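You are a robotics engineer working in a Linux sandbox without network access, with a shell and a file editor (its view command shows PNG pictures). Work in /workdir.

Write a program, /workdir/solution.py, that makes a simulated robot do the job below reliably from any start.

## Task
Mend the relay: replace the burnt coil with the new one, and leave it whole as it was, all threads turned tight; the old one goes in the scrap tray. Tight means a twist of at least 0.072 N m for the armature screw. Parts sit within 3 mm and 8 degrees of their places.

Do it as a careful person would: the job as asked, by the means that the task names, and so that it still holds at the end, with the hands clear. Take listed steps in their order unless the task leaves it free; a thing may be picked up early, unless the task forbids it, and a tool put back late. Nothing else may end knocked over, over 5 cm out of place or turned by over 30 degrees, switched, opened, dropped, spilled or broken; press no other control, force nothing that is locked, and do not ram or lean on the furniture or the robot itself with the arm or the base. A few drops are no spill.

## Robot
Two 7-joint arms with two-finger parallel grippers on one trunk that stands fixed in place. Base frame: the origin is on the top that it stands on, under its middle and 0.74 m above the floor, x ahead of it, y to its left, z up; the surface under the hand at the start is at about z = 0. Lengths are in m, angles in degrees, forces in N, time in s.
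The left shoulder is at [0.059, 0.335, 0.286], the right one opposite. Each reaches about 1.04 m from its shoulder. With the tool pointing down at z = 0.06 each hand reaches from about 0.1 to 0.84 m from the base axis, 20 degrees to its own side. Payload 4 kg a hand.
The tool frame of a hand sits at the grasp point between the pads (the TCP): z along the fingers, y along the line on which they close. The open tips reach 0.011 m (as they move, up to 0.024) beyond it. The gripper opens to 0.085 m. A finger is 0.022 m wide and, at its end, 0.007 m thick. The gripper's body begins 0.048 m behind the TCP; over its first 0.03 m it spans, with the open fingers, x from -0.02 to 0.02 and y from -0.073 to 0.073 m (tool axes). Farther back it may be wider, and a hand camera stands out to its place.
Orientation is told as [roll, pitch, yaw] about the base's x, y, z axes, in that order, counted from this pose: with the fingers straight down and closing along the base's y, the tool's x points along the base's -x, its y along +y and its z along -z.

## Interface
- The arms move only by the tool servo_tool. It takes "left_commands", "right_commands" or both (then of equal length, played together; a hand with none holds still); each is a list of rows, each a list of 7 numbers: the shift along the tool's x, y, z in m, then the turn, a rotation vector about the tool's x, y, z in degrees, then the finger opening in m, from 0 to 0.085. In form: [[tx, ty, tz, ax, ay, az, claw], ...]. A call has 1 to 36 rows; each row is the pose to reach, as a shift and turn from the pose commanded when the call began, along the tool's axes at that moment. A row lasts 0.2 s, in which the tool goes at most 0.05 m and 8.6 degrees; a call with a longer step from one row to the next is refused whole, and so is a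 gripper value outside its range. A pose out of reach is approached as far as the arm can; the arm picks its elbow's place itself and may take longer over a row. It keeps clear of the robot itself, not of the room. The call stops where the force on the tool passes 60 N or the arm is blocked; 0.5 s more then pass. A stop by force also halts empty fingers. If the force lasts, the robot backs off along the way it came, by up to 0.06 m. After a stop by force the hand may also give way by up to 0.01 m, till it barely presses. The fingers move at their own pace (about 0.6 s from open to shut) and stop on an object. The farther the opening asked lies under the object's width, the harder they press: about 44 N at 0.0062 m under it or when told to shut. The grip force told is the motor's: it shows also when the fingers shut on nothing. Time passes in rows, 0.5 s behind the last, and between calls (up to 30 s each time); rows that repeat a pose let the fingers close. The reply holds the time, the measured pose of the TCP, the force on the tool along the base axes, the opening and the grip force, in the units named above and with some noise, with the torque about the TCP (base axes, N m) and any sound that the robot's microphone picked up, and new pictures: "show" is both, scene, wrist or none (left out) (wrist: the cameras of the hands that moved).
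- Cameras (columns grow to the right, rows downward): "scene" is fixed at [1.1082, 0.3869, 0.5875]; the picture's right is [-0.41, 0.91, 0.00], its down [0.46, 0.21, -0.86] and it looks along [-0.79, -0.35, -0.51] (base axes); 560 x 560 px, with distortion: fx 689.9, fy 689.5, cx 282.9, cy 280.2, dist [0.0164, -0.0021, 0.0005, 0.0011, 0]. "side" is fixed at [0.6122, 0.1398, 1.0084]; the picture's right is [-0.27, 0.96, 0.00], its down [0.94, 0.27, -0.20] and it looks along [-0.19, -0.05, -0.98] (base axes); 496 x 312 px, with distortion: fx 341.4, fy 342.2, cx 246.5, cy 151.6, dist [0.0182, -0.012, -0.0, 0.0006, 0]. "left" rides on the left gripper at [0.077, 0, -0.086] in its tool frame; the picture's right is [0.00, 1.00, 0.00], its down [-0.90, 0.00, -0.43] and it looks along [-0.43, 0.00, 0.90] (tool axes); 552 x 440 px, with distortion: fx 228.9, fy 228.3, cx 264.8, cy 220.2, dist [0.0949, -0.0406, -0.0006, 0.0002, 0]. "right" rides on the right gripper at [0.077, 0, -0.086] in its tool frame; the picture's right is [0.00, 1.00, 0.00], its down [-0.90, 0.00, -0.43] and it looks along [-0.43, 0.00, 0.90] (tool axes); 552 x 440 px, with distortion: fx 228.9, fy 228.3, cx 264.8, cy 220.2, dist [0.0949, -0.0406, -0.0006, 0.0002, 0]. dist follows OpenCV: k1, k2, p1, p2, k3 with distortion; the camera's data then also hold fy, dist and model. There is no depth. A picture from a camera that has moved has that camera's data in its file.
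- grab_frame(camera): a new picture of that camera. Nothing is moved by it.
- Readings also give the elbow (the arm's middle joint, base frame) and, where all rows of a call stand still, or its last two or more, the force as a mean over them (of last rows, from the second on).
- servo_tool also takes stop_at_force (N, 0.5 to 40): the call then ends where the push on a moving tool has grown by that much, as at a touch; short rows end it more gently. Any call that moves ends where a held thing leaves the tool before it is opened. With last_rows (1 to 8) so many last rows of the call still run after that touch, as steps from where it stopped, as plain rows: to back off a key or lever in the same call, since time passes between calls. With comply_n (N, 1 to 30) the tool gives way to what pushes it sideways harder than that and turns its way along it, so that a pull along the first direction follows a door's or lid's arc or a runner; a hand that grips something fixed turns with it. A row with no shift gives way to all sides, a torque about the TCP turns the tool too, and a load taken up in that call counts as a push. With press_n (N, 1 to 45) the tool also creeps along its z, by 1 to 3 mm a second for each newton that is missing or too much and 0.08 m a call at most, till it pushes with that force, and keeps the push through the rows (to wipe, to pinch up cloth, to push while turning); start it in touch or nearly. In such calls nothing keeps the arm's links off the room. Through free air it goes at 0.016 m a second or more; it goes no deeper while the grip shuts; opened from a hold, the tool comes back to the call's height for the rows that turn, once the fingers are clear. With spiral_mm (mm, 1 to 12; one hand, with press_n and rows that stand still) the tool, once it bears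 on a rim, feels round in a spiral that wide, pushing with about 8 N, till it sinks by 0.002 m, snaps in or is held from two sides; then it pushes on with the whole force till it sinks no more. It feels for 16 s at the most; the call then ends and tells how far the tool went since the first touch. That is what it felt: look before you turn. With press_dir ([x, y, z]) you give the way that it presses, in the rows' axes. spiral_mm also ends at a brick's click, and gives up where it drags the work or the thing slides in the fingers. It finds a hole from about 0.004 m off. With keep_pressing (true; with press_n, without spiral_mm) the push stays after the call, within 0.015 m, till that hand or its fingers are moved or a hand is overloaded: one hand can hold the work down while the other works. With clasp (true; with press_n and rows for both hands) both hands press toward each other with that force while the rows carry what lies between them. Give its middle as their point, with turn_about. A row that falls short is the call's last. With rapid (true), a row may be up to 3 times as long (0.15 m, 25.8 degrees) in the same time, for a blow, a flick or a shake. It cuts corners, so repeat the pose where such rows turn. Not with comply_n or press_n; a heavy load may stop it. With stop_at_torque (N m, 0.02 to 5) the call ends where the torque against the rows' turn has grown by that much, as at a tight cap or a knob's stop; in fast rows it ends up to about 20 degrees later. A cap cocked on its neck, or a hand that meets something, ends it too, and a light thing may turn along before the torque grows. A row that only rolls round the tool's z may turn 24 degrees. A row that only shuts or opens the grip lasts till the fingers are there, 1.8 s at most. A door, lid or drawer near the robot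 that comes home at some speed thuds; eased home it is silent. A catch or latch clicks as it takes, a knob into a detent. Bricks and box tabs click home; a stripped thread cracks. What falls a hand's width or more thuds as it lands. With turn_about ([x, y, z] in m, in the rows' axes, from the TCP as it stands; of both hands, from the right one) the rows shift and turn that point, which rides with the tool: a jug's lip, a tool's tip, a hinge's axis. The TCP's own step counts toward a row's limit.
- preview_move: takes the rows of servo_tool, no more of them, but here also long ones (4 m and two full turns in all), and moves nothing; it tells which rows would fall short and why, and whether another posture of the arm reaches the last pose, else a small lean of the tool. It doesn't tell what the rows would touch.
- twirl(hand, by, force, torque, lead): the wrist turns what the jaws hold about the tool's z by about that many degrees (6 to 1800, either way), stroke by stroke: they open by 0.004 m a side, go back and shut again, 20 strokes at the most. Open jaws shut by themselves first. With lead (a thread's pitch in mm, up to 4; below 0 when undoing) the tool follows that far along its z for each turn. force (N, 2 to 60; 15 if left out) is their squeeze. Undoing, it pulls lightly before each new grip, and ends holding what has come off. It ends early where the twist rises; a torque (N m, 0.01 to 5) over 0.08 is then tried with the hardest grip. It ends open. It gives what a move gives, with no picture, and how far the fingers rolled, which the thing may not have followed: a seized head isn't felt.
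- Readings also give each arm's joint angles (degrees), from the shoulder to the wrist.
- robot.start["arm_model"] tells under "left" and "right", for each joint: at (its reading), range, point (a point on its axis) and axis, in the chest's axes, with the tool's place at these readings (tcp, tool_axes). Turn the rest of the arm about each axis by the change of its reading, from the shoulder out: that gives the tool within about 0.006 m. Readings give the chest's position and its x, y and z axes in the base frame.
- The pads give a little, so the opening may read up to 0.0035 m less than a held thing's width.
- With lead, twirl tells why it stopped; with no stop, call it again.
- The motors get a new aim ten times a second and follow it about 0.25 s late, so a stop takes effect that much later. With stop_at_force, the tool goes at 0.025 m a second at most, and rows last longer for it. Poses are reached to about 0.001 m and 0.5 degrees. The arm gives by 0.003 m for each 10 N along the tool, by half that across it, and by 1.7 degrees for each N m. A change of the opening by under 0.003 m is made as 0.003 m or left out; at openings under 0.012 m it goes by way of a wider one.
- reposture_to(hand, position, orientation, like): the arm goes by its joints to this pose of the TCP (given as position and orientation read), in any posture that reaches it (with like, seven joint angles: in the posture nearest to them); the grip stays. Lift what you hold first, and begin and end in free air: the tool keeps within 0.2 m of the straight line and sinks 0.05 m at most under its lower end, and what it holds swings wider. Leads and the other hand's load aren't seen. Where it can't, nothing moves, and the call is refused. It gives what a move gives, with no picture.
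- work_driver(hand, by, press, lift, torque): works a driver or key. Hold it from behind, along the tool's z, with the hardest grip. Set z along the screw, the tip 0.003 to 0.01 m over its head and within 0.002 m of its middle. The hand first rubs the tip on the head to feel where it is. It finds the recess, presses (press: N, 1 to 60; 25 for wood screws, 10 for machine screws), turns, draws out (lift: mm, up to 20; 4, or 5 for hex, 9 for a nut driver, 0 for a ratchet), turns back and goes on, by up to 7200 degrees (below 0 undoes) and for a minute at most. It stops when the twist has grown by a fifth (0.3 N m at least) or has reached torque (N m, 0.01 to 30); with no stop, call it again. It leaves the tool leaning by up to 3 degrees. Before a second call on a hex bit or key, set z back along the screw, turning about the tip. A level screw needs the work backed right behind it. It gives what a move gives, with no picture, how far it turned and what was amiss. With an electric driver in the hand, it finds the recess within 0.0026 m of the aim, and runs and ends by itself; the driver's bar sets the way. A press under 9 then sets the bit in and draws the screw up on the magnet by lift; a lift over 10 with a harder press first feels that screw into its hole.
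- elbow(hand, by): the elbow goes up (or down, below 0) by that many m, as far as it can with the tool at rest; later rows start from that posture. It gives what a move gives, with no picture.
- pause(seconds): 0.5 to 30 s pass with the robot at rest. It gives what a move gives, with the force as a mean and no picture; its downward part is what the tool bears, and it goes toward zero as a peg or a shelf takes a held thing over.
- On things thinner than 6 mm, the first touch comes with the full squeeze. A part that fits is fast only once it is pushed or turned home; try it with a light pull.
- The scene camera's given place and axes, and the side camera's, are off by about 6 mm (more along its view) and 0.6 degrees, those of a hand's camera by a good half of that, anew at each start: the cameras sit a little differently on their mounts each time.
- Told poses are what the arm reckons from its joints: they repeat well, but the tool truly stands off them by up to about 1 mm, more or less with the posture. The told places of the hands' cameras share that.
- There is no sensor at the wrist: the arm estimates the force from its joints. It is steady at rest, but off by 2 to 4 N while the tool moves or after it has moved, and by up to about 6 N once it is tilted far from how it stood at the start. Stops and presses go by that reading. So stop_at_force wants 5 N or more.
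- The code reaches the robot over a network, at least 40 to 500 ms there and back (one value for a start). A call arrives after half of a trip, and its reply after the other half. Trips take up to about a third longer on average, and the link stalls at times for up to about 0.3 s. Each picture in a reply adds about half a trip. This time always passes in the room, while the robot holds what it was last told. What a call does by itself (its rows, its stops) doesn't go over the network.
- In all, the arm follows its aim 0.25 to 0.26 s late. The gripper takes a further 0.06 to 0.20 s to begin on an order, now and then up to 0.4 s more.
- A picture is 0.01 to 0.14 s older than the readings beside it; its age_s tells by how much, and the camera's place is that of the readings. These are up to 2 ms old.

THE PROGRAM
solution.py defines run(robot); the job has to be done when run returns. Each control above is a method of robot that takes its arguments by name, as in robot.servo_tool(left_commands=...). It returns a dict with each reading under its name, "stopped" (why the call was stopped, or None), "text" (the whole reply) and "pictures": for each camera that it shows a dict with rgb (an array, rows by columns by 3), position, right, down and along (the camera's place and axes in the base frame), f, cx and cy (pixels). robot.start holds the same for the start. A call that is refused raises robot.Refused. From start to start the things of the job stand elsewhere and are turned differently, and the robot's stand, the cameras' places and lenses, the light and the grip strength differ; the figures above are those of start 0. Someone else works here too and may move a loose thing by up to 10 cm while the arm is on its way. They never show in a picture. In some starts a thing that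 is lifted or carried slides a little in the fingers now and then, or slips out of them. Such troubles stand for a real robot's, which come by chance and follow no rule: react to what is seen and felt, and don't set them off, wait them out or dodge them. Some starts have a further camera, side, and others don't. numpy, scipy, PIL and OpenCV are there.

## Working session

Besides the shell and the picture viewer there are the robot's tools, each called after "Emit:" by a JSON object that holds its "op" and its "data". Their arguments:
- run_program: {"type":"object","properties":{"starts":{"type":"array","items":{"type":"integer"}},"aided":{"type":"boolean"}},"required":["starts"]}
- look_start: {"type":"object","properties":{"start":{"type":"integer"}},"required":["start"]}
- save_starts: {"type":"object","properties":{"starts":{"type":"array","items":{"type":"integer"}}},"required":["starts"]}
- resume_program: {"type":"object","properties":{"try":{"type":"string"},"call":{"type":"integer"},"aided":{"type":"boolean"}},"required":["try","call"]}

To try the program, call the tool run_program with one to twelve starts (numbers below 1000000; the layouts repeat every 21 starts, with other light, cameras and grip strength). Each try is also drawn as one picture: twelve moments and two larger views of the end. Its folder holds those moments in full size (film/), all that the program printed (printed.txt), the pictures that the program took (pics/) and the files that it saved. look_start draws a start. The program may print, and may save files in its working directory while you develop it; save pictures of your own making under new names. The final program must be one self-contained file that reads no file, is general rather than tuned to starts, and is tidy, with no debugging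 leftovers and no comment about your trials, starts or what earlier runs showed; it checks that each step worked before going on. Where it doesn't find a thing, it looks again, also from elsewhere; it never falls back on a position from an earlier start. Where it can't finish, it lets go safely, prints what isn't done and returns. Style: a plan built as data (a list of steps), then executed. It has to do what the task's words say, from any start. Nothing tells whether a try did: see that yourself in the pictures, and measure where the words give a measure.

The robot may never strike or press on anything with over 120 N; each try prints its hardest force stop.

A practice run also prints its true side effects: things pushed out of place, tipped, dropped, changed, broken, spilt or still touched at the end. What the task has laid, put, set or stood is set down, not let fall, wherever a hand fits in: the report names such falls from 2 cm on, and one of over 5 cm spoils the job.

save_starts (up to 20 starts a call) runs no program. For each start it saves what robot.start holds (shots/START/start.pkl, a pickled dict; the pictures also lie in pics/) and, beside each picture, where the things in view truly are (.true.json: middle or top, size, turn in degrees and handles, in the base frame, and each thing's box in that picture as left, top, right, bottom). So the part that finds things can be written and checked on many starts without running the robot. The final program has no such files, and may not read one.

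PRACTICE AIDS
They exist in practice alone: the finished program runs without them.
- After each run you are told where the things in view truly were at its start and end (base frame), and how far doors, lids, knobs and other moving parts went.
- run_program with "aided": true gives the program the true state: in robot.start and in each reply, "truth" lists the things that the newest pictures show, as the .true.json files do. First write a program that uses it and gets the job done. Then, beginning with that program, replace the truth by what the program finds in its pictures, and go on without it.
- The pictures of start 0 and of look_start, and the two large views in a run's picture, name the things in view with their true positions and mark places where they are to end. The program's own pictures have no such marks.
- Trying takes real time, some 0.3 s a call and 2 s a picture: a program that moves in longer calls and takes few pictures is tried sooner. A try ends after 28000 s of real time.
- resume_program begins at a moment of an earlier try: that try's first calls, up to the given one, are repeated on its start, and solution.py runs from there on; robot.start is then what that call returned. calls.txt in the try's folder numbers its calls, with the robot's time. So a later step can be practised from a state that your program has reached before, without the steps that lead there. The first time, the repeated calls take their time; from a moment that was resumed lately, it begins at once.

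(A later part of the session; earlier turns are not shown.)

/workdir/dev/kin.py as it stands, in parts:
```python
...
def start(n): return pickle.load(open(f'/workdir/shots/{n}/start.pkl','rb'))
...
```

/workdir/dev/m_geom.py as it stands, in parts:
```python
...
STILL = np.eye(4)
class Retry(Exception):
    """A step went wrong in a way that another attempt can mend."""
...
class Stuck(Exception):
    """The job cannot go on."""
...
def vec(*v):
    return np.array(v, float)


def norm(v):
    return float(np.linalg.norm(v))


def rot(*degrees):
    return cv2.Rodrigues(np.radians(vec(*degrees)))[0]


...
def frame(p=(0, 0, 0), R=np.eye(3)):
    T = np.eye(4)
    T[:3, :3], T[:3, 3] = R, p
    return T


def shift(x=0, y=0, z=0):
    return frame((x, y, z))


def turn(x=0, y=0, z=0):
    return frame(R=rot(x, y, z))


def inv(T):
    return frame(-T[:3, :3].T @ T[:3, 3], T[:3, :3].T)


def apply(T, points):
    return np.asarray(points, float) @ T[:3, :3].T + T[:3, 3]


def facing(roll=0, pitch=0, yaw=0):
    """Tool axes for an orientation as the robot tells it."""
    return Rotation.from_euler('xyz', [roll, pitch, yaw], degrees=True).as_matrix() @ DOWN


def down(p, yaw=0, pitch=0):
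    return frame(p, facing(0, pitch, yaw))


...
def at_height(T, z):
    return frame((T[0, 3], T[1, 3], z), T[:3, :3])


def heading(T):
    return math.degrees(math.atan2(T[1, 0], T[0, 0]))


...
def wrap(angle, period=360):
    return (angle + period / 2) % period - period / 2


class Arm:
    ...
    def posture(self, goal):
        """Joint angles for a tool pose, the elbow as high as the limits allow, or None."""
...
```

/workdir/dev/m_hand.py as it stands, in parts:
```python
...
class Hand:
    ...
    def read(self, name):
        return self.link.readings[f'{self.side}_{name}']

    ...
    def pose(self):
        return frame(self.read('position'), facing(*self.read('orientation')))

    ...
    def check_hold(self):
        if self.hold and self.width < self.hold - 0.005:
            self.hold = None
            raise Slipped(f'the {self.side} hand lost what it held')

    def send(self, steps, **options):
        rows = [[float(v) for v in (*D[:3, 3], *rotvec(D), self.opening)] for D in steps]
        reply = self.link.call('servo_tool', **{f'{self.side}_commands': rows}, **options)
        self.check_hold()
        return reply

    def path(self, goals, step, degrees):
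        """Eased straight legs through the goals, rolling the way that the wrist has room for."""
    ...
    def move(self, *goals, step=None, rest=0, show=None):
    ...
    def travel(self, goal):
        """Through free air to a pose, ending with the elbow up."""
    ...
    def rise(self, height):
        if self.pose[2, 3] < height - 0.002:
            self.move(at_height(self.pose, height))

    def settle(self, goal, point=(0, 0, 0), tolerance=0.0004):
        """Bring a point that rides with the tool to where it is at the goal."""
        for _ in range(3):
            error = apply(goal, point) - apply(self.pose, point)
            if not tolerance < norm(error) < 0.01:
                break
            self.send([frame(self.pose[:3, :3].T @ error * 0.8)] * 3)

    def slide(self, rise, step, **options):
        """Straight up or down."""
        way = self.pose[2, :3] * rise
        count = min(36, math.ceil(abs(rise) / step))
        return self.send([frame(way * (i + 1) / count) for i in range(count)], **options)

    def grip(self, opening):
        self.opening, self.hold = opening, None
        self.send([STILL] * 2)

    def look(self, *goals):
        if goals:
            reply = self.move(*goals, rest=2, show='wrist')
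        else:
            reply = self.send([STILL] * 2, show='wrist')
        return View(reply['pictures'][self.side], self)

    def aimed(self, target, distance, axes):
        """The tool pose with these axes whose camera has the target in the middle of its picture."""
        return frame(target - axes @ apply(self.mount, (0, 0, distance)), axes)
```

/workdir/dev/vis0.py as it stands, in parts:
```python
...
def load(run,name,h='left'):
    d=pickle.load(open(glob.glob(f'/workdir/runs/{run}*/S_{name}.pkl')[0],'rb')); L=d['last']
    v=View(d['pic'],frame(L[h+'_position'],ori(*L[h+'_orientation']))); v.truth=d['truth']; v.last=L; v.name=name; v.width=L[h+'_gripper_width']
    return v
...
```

```bash
cd /workdir && cat > dev/a_log.py <<'E'


# ---- development only: logging and truth
import pickle
np.set_printoptions(precision=4,suppress=True,linewidth=220)
class Link(Link):
    def __init__(s,robot):
        super().__init__(robot); s.truth={}; s.n=0; s.calls=0; s.rest={}; s.held={}; s.tag=''; s.note(robot.start); s.elb=0
    def call(s,name,**k):
        try: rep=super().call(name,**k)
        except s.robot.Refused as e:
            s.log('REFUSED',name,str(e)[:200]); raise
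        s.calls+=1; s.note(rep); s.elb=min(s.elb,rep['right_elbow'][1])
        odd=[l for l in rep['text'].split('\n') if l.strip() and not l.startswith(('left_','right_','chest','time_s','stopped in','picture','truth')) and not any(w in l for w in('joints allow','hardest press','stops so far'))]
        if odd and name!='reposture_to' or any('heard' in l for l in odd): s.log('TEXT',[l[:160] for l in odd])
        if name=='reposture_to':
            d=np.array(rep[k['hand']+'_joint angles'])-k['like']
            if abs(d).max()>5: s.log('POSTURE',k['hand'],d.round(0),odd)
        return rep
    def log(s,*a): print(f"[{s.calls} t{s.readings['time_s']:.0f} {s.tag}]",*a,flush=True)
    def note(s,rep):
        t=rep.get('truth') or []
        if isinstance(t,dict): t=t['things']
        for x in t:
            if 'centre' not in x: continue
            n=x['name']; s.truth[n]=x; c=vec(*x['centre'])
            if n in s.held:
                h=s.held[n]; R=s.readings; o=apply(inv(frame(R[h+'_position'],facing(*R[h+'_orientation']))),c)
                old=s.rest.get((n,h))
                if old is None or np.abs(o-old).max()>.002:
                    s.log('INHAND' if old is None else 'SLIDE',n,h,(o*1e3).round(1),'' if old is None else ((o-old)*1e3).round(1),'yaw',x['yaw'],'tilt',x['tilt'],'z',c[2]); s.rest[n,h]=o
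                s.rest.pop(n,None)
            else:
                s.rest.pop((n,'left'),None); s.rest.pop((n,'right'),None); old=s.rest.get(n)
                if old is None or np.abs(c-old).max()>.004:
                    if old is not None and n!='armature screw': s.log('MOVED',n,old,'->',c,'yaw',x['yaw'],'tilt',x['tilt'])
                    s.rest[n]=c
    def save(s,name,side,pic):
        pic=dict(pic); s.n+=1; pic['rgb']=cv2.imencode('.png',pic['rgb'])[1]
        pickle.dump(dict(pic=pic,side=side,last={k:v for k,v in s.readings.items() if k not in('pictures','text','truth')},truth=dict(s.truth)),open(f'S_{s.n:03d}_{name}.pkl','wb'))
E
cat > dev/a_job.py <<'E'
CAMERA_MOUNT=frame((.077,0,-.086),Rotation.from_matrix(np.array([[0,1,0],[-.903,0,-.43],[-.43,0,.903]]).T).as_matrix())
class View:
    def __init__(s,pic,hand): s.pic=pic
class Hand(Hand):
    def see(s,name,*goals):
        v=s.look(*goals); s.link.save(name,s.side,v.pic)
    def say(s,*a): s.link.log(*a,s.side,s.read('position'),s.read('orientation'),'F',s.read('wrist_force'),'w',s.width,'q',np.round(s.read('joint angles')).astype(int))
DRV,COV,ARM,OLD,NEW='cross screwdriver','relay cover','relay armature','burnt coil','coil'
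SHORT={DRV:'drv',COV:'cov',ARM:'arm',OLD:'old',NEW:'new'}
class Job:
    def __init__(s,robot):
        s.k=Link(robot); s.L=Hand(s.k,'left'); s.R=Hand(s.k,'right'); s.T=s.k.truth; s.home=None
    def tc(s,n): return vec(*s.T[n]['centre'])
    def tt(s,*ns):
        for n in ns: t=s.T[n]; s.k.log('TRUE',n,t['centre'],t['yaw'],t['tilt'])
    def rel(s,x,y,z): return s.c+vec(x,y,z)
    def survey(s):
        L,R=s.L,s.R; s.c=s.tc(COV)*[1,1,0]
        s.park=down((.42,-.29,.42),180)
        R.rise(.40); R.travel(s.park); R.say('park')
        L.travel(down((.32,s.c[1]+.06,.32))); L.see('survey_near')
        L.see('survey_far',down((s.c[0]+.15,s.c[1]+.06,.28),10))
        for i,(y,p,d) in enumerate([(10,10,.25),(90,10,.2),(180,10,.2),(270,10,.2),(180,0,.3)]):
            L.see(f'cal{i}',L.aimed(s.rel(0,0,.04),d,facing(0,p,y)))
        s.spots={COV:s.rel(.07,.2,0),ARM:s.rel(.0,.1,0),NEW:s.rel(-.05,.18,0)}
    def take(s,name,G,opening,width,lift,h=None,above=.05):
        h=h or s.L; h.opening=opening; n=SHORT[name]; seen=s.tc(name) if s.seen is None else s.seen
        h.see('pre_'+n,G@shift(z=-above))
        if norm(s.tc(name)-seen)>.004: raise Retry('moved before')
        rep=h.send([shift(z=(above-.001)*i/12) for i in range(1,13)],stop_at_force=8)
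        if rep['stopped']: h.say('descent stopped'); h.slide(.05,.02); raise Retry('touch')
        h.settle(G); h.see('at_'+n)
        if norm(s.tc(name)-seen)>.004: h.slide(.05,.02); raise Retry('moved late')
        h.grip(0); h.say('grip '+n)
        if abs(h.width-width)>.004: h.grip(opening); h.slide(.06,.02); raise Retry('width')
        h.hold=h.width; s.k.held[name]=h.side; h.see('grip_'+n)
        rep=h.slide(.01,.002)
        h.see('held_'+n,shift(z=lift)@G)
    def put(s,name,G,opening,h=None,over=.012,back=.06):
        h=h or s.L; h.see('low_'+SHORT[name],shift(z=over)@G); h.settle(shift(z=over)@G)
        rep=h.slide(-over-.012,.001,stop_at_force=5); h.say('down',(h.pose[2,3]-G[2,3]).round(4),bool(rep['stopped']))
        s.k.held.pop(name,None); h.grip(opening); h.see('put_'+SHORT[name],h.pose@shift(z=-back)); s.tt(name)
    def retry(s,f,name):
        for i in range(3):
            try: return f()
            except Retry as e:
                s.k.log('RETRY',e); s.L.say(''); s.R.say('')
                if s.L.hold or s.R.hold: raise Stuck('holding')
                s.k.held.clear()
                for h in(s.L,s.R): h.opening=.085; h.see('lost_'+h.side); h.rise(.22)
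                s.R.rise(.3); s.R.travel(s.park)
                s.L.travel(down(s.rel(-.05,.08,.3))); s.L.see('lost')
                s.tt(name,'armature screw'); p=s.tc(name)
                if p[2]<-.01: raise Stuck('fell off')
                if isinstance(e,Slipped) and p[0]>.3:
                    for j,y in enumerate((90,180)): s.L.see(f'lost{j}',s.L.aimed(p,.24,facing(0,0,y)))
                if name!=DRV and s.T[name]['tilt']>20: raise Stuck('tipped '+name)
        raise Stuck(name)
    def cover_off(s):
        L=s.L; s.seen=s.tc(COV); G=down(s.seen+[0,0,.015],wrap(s.T[COV]['yaw'],180)+180)
        L.travel(at_height(G,.2)); s.take(COV,G,.085,.055,.075 if s.seen[2]>.05 else .02)
        P=down(s.spots[COV]+[0,0,.051],180); L.move(at_height(P,L.pose[2,3])); s.put(COV,P,.085)
        L.see('parked_cov',at_height(P,.2))
    def poses(s):
        give=frame((.35,s.c[1]+.15,.15),rot(0,0,8)@rot(45,0,0)@facing(0,0,90))
        R2=give[:3,:3]@rot(0,-3.3,0); d=R2[:,0]; z=R2[:,2]
        return give,frame(give[:3,3]+.0125*give[:3,2]-.047*d,np.array([np.cross(d,z),-z,d]).T)
    def stand_by(s):
        s.L.rise(.2); s.L.travel(down((.48,s.c[1]+.33,.3),180))
    def fetch(s):
        L,R=s.L,s.R; L.opening=.05; s.stand_by(); R.opening=.085
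        if s.home is None:
            for i,(y,p,d) in enumerate([(0,10,.25),(-90,10,.2),(-180,10,.2),(-180,0,.3)]):
                G=R.aimed(s.rel(0,0,.04),d,facing(0,p,y))
                if i==0: R.travel(G)
                R.see(f'rcal{i}',G)
        t=s.T[DRV]; s.seen=s.tc(DRV); yaw=t['yaw']
        G=down(s.seen*[1,1,0]+rot(0,0,yaw)@vec(-.019,0,.026),yaw+180)
        if s.home is None: s.home=G
        R.travel(at_height(G,.2)); R.see('drv_far'); R.say('over driver')
        s.take(DRV,G,.06,.028,.07,R)
        give,take=s.poses()
        R.rise(.15); R.travel(give); R.settle(give); R.see('give'); R.say('give')
        o=apply(inv(R.pose),s.tc(DRV))-[.019,0,.0105]
        if norm(o)>.002: take=frame(give[:3,:3]@o)@take
        L.travel(take@shift(z=-.1)); L.see('pre_take',take@shift(z=-.07)); L.say('pre take')
        L.move(take@shift(z=-.01),step=.02); L.move(take,step=.005,rest=1); L.settle(take); R.check_hold(); L.grip(0); L.say('taken'); L.hold=L.width
        s.k.held[DRV]='left'; R.grip(.06)
        R.see('tip0',give@shift(z=-.07),give@shift(.06,0,-.07)); L.see('ltip')
        for a in(90,-90):
            L.move(*([take] if a<0 else []),take@turn(z=a),rest=2); R.see(f'tip{a}')
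        R.move(give@shift(0,0,-.14)); R.rise(.33); R.travel(s.park)
    def give_back(s):
        L,R=s.L,s.R; give,take=s.poses()
        L.slide(.04,.01); L.see('ltip_after')
        o=apply(inv(L.pose),s.tc(DRV)); t2=take@shift(z=.168-o[2]-.1023)
        L.travel(shift(z=.06)@t2); L.move(t2,rest=1); L.settle(t2); L.say('offer')
        R.opening=.06; R.travel(at_height(give@shift(z=-.14),.33)); R.see('pre_back',give@shift(z=-.14),give@shift(z=-.07))
        R.move(give@shift(z=-.01),step=.02); R.move(give,step=.005,rest=1); R.settle(give); L.check_hold(); R.grip(0); R.hold=R.width; R.say('back')
        s.k.held[DRV]='right'; L.grip(.05); L.move(t2@shift(z=-.1),step=.03); s.stand_by()
        R.see('back'); R.travel(at_height(s.home,.15)); s.put(DRV,s.home,.06,R)
        R.see('laid',at_height(s.home,.2)); R.travel(down((.36,-.08,.36),180)); R.travel(s.park)
    def strokes(s,sign,count):
        L=s.L; S='armature screw'; xy=s.rel(-.025,0,0); y0=60 if sign<0 else 240; good=0; k=0
        tries=[(0,0),(1,0),(-1,0),(0,1),(0,-1),(2,0),(-2,0),(0,2),(0,-2)]; tip=vec(0,0,.168)
        def at(z,yaw): return down(xy+[0,0,z],yaw)@frame(-tip)
        L.move(shift(z=.07)@L.pose); L.travel(at(.15,y0)); L.see('over',at(.105,y0))
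        for i in range(count+8):
            top=s.T[S]['foot_top_z'][1]; o=apply(inv(L.pose),s.tc(DRV))
            if abs(o[2]+.1023-tip[2])>.0015: tip[2]=o[2]+.1023
            tip[:2]=vec(*tries[k])*1e-3
            G=at(top+.004,y0); L.move(G,step=.01,rest=1); e0=apply(L.pose,tip)-apply(G,tip); L.settle(G,tip); e1=apply(L.pose,tip)-apply(G,tip)
            if i in(0,1,7,12): L.see(f'hover{i}')
            a0=s.T[S]['yaw']; kw=dict(stop_at_torque=.3) if sign>0 else {}; t0=L.read('wrist_torque')[2]
            rep=L.send([STILL]*5+[turn(z=sign*179.9*j/22) for j in range(1,23)],press_n=6,turn_about=tip.tolist(),**kw)
            ze=apply(L.pose,tip); d=(-sign*(s.T[S]['yaw']-a0))%360
            s.k.log(f'stroke {i} k{k} e',(e0*1e3).round(1),(e1*1e3).round(1),f'L{tip[2]:.4f} end',((ze-xy)*1e3).round(1),'d',d,'top',s.T[S]['foot_top_z'][1],'F',L.read('wrist_force'),'Tz',t0,L.read('wrist_torque')[2],(rep['stopped'] or '')[:90])
            if rep['stopped']:
                s.k.call('pause',seconds=.6); s.k.log('tight',L.read('wrist_torque'),heading(L.pose)); s.tt(S); L.see('tight'); L.slide(.012,.003); return
            if i in(0,1,12): L.see(f'seated{i}')
            if 60<d<300: good+=1
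            else: k=(k+1)%9
            L.slide(.008,.003)
            if good>=count: return
            L.send([turn(z=-sign*179.9*j/9) for j in range(1,10)]+[turn(z=-sign*179.9)])
        raise Stuck('strokes')
    def undo(s):
        s.fetch(); s.strokes(-1,15); s.give_back()
    def tighten(s):
        s.fetch(); s.strokes(1,20); s.give_back()
    def armature_off(s):
        L=s.L; s.seen=s.tc(ARM); yaw=wrap(s.T[ARM]['yaw']-180)
        G=down(s.seen*[1,1,0]+rot(0,0,yaw)@vec(.006,0,s.T[ARM]['foot_top_z'][0]+.0255),yaw)
        L.opening=.085; L.travel(at_height(G,.2)); L.see('loose')
        s.take(ARM,G,.045,.022,.022)
        P=down(s.spots[ARM]+[0,0,.0255],20); L.move(at_height(P,L.pose[2,3])); s.put(ARM,P,.045); s.tt('armature screw')
    def burnt_out(s):
        L=s.L; s.seen=s.tc(OLD); L.rise(.17)
        G=down(s.seen+[0,0,.019],180); L.travel(at_height(G,.18)); L.see('bare'); s.take(OLD,G,.055,.034,.062 if s.seen[2]>.045 else .1)
        t=s.tc('scrap tray'); yaw=wrap(s.T['scrap tray']['yaw'],180); p=t+rot(0,0,yaw)@vec(.015,0,0)
        L.move(down(s.rel(-.09,0,.134),180)); L.see('over_tray',down((p[0],p[1],.13),yaw+180)); L.say('tray')
        s.put(OLD,down((p[0],p[1],.044),yaw+180),.05,back=.1); L.see('in_tray',at_height(L.pose,.22))
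    def stage(s):
        L=s.L; s.seen=k=s.tc(NEW); L.opening=.085
        r=k[:2]-[.059,.335]; far=norm(r); pitch=-float(np.clip((far-.64)*190,0,45)); yaw=math.degrees(math.atan2(r[1],r[0]))
        R=facing(0,pitch,yaw); L.rise(.2)
        if pitch>-8: R=facing(0,0,0)
        else: R=R@rot(0,0,180)
        G=frame(k+[0,0,.012],R)@shift(z=-.006); s.tt(NEW); s.k.log('pitch',pitch,yaw)
        L.travel(shift(z=.03)@G@shift(z=-.14)); L.see('new_far'); L.say('far')
        s.take(NEW,G,.06,.034,.04)
        H=inv(frame(s.tc(NEW)-[0,0,.021],rot(0,0,wrap(s.T[NEW]['yaw'],90))))@L.pose
        P=frame(s.spots[NEW])@H
        L.move(at_height(L.pose,.13),at_height(P,.13)); L.say('stage'); s.put(NEW,P,.06)
    def coil_in(s):
        L=s.L; s.seen=k=s.tc(NEW); y=wrap(s.T[NEW]['yaw'],90); L.opening=.085; L.rise(.17)
        for i,(a,p,d) in enumerate([(90,-33,.18),(135,-33,.18),(180,-33,.18)]):
            G=L.aimed(k,d,facing(0,p,y+a))
            if i==0: L.travel(shift(z=.06)@G)
            L.see(f'tabs{i}',G)
        y=wrap(s.T[NEW]['yaw'],180)+180; L.rise(.15)
        G=down(k+[0,0,.005],y); L.travel(at_height(G,.15)); s.take(NEW,G,.06,.036,.03)
        P=down(s.rel(.006,0,.058),180)
        L.see('new_over',at_height(L.pose,.12),shift(z=.062)@P); s.tt(NEW)
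        G=shift(z=.048)@P; L.move(G,step=.01,rest=1); L.settle(G,(0,0,.026))
        for i in range(2):
            rep=L.slide(-.028,.001,stop_at_force=6); L.say('insert',bool(rep['stopped'])); s.tt(NEW)
            if rep['stopped']: break
        if L.pose[2,3]>P[2,3]+.003:
            rep=L.send([STILL]*3,press_n=8,spiral_mm=4); L.say('spiral',rep['stopped']); s.tt(NEW)
        s.k.held.pop(NEW); L.grip(.055); L.slide(.08,.02); s.tt(NEW); L.opening=.085
        L.see('new_seated'); L.see('new_side',L.aimed(s.rel(.006,.018,.035),.17,facing(0,-25,270)))
        L.rise(.17)
    def inhand(s,name,nominal):
        o=apply(inv(s.L.pose),s.tc(name))-nominal
        return shift(-o[0]*(abs(o[0])>.0015),0,-o[2]*(abs(o[2])>.0015))
    def armature_on(s):
        L=s.L; s.seen=s.tc(ARM); yaw=wrap(s.T[ARM]['yaw']-180)
        G=down(s.seen*[1,1,0]+rot(0,0,yaw)@vec(.006,0,.0255),yaw)
        L.travel(at_height(G,.17)); L.see('arm_far')
        s.take(ARM,G,.045,.022,.1)
        P=down(s.rel(.008,0,.1025)); L.see('arm_over',shift(z=.023)@P)
        s.put(ARM,P@s.inhand(ARM,[.006,0,.019]),.045); s.tt('armature screw')
    def cover_on(s):
        L=s.L; s.seen=s.tc(COV); L.opening=.085
        G=down(s.seen+[0,0,.015],wrap(s.T[COV]['yaw'],180)+180)
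        L.travel(at_height(G,.2)); L.see('cov_far')
        s.take(COV,G,.085,.055,.104)
        P=down(s.rel(0,0,.075),180); L.see('cov_over',shift(z=.08)@P); P=P@s.inhand(COV,[0,0,.015])
        G=shift(z=.014)@P; L.move(G,step=.008,rest=1); L.settle(G,(0,0,.05)); L.see('cov_low')
        rep=L.slide(-.02,.001,stop_at_force=6); L.say('cover touch',bool(rep['stopped'])); s.tt(COV)
        for f in(15,30,45):
            rep=L.send([STILL]*5,press_n=f); L.say('press',f); s.tt(COV)
        s.k.held.pop(COV); L.grip(.085); L.slide(.1,.02); L.see('done'); s.tt(COV,NEW,ARM,'armature screw',OLD,DRV)
PLAN=[('survey',COV),('cover_off',COV),('undo',DRV),('armature_off',ARM),('burnt_out',OLD),('stage',NEW),('coil_in',NEW),('armature_on',ARM),('tighten',DRV),('cover_on',COV)]
def run(robot):
    j=Job(robot)
    try:
        for step,name in PLAN:
            j.k.tag=step; j.retry(getattr(j,step),name)
    except (Stuck,Retry) as e: print('STUCK',e)
    print('END',j.k.calls,j.k.readings['time_s'],'elbow',j.k.elb)
E
cat dev/m_geom.py dev/m_hand.py dev/a_log.py dev/a_job.py > solution.py
cat > /tmp/chk.py <<'E'
import sys,json,glob,pickle,time; sys.path.insert(0,'/workdir')
from solution import *
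for n in range(20):
    st=pickle.load(open(f'shots/{n}/start.pkl','rb')); T={}
    for f in glob.glob(f'shots/{n}/pics/*.true.json'):
        for t in json.load(open(f))['things']:
            if 'centre' in t: T[t['name']]=t
    class Rb: start=st
    j=Job(Rb); L,R=j.L,j.R; j.c=vec(*T[COV]['centre'])*[1,1,0]; bad=[]
    def ck(h,G,tag):
        q=h.arm.posture(G)
        if q is None or q[2]!=0 or q[3]<25: bad.append((tag,None if q is None else q.round(0).tolist()))
    ck(R,down((.42,-.29,.42),180),'park'); ck(L,down((.32,j.c[1]+.06,.32)),'near'); ck(L,down((j.c[0]+.15,j.c[1]+.06,.28),10),'far'); ck(L,down((.48,j.c[1]+.33,.3),180),'stand')
    for y,p,d in [(0,10,.25),(-90,10,.2),(-180,10,.2),(-180,0,.3)]: ck(R,R.aimed(j.rel(0,0,.04),d,facing(0,p,y)),f'rcal{y}')
    for y,p,d in [(10,10,.25),(90,10,.2),(180,10,.2),(270,10,.2),(180,0,.3)]: ck(L,L.aimed(j.rel(0,0,.04),d,facing(0,p,y)),f'cal{y}')
    k=vec(*T[NEW]['centre']); r=k[:2]-[.059,.335]; far=norm(r); pitch=-float(np.clip((far-.64)*190,0,45)); yaw=math.degrees(math.atan2(r[1],r[0]))
    Rr=facing(0,0,0) if pitch>-8 else facing(0,pitch,yaw)@rot(0,0,180)
    G=frame(k+[0,0,.012],Rr)@shift(z=-.006); ck(L,G,'coil'); ck(L,shift(z=.03)@G@shift(z=-.14),'coilfar'); ck(L,at_height(G,.13),'coilup')
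    k=j.rel(-.05,.18,.021)
    for y in(-45,0,45):
        for a in(90,135,180): ck(L,L.aimed(k,.18,facing(0,-33,y+a)),f'tabs{y+a}')
    ck(L,L.aimed(j.rel(.006,.018,.035),.17,facing(0,-25,270)),'side')
    print(n,round(pitch),bad)
E
python /tmp/chk.py
```

```text
0 -16 []
1 -10 []
2 -1 []
3 -26 [('far', None)]
4 -32 [('far', [13.0, 57.0, 0.0, 20.0, -0.0, 103.0, 157.0]), ('rcal0', [40.0, 68.0, 0.0, 14.0, -7.0, 106.0, 139.0]), ('rcal-180', None)]
5 -4 []
6 -10 [('far', None)]
7 -30 []
8 -15 []
9 -18 []
10 -7 []
11 -38 [('far', [13.0, 57.0, 0.0, 20.0, -0.0, 103.0, 157.0]), ('rcal0', [40.0, 68.0, 0.0, 14.0, -7.0, 106.0, 139.0]), ('rcal-180', None)]
12 -14 []
13 0 []
14 0 []
15 -22 []
16 -45 []
17 -28 []
18 -33 [('far', None)]
19 -33 []
```

```bash
cd /workdir && cat >> dev/m_hand.py <<'E'

    def leaning(self, target, lean, roll=0):
        """Tool axes that point down and away from the shoulder; with no roll the camera is on the far side."""
        away = target[:2] - self.arm.shoulder[:2]
        return facing(0, -lean, math.degrees(math.atan2(away[1], away[0]))) @ rot(0, 0, 180 + roll)
E
python - <<'E'
import re
s=open('/workdir/dev/a_job.py').read()
s=s.replace("""L.see('survey_far',down((s.c[0]+.15,s.c[1]+.06,.28),10))
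        for i,(y,p,d) in enumerate([(10,10,.25),(90,10,.2),(180,10,.2),(270,10,.2),(180,0,.3)]):
            L.see(f'cal{i}',L.aimed(s.rel(0,0,.04),d,facing(0,p,y)))
""","""L.see('survey_far',down((s.c[0]+.1,s.c[1]+.06,.28),10,-15))
        s.calib(L,'cal')
""")
s=s.replace("""        if s.home is None:
            for i,(y,p,d) in enumerate([(0,10,.25),(-90,10,.2),(-180,10,.2),(-180,0,.3)]):
                G=R.aimed(s.rel(0,0,.04),d,facing(0,p,y))
                if i==0: R.travel(G)
                R.see(f'rcal{i}',G)
""","""        if s.home is None: s.calib(R,'rcal')
""")
s=s.replace("""    def take(s,""","""    def calposes(s,h):
        t=s.rel(0,0,.04)
        return [h.aimed(t,d,h.leaning(t,lean,roll)) for roll,lean,d in[(150,10,.27),(60,5,.2),(-30,15,.2),(-120,5,.2),(-120,20,.28)]]
    def calib(s,h,name):
        for i,G in enumerate(s.calposes(h)):
            if i==0: h.travel(G)
            h.see(f'{name}{i}',G)
    def take(s,""",1)
open('/workdir/dev/a_job.py','w').write(s)
s=open('/tmp/chk.py').read()
s=s.replace("down((j.c[0]+.15,j.c[1]+.06,.28),10)","down((j.c[0]+.1,j.c[1]+.06,.28),10,-15)")
s=re.sub(r"    for y,p,d in \[\(0,10.*\n.*\n","    for h in(L,R):\n        for i,G in enumerate(j.calposes(h)):\n            ck(h,G,f'{h.side}{i}')\n            if n==0: print(G[:3,3],h.arm.posture(G).round(0))\n",s)
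open('/tmp/chk.py','w').write(s)
E
cat dev/m_geom.py dev/m_hand.py dev/a_log.py dev/a_job.py > solution.py; python /tmp/chk.py
```

```text
[0.3888 0.0879 0.1895] [ 36.  15.   0. 114.   1.  41. 147.]
[0.4425 0.0657 0.1346] [ 34.  29.   0. 103.   0.  43.  60.]
[0.4385 0.0832 0.1334] [ 33.  24.   0. 116.  -1.  25. -28.]
[0.4438 0.0836 0.1338] [  32.   28.    0.  105.   -0.   42. -118.]
[0.407  0.1446 0.1893] [  26.    9.    0.  126.   -7.   26. -106.]
[0.422  0.0127 0.1895] [  43.   26.    0.   98.   -1.   47. -146.]
[0.453  0.0619 0.1346] [ 45.  39.   0.  84.  -0.  52. -58.]
[0.435  0.0609 0.1334] [46. 33.  0. 99. -0. 33. 30.]
[0.4356 0.0662 0.1338] [ 46.  38.   0.  86.   0.  51. 120.]
[0.3693 0.0402 0.1893] [ 51.  19.   0. 111.   3.  30. 113.]
0 -16 []
1 -10 []
2 -1 []
3 -26 []
4 -32 []
5 -4 []
6 -10 []
7 -30 []
8 -15 []
9 -18 []
10 -7 []
11 -38 []
12 -14 []
13 0 []
14 0 []
15 -22 []
16 -45 []
17 -28 []
18 -33 []
19 -33 []
```

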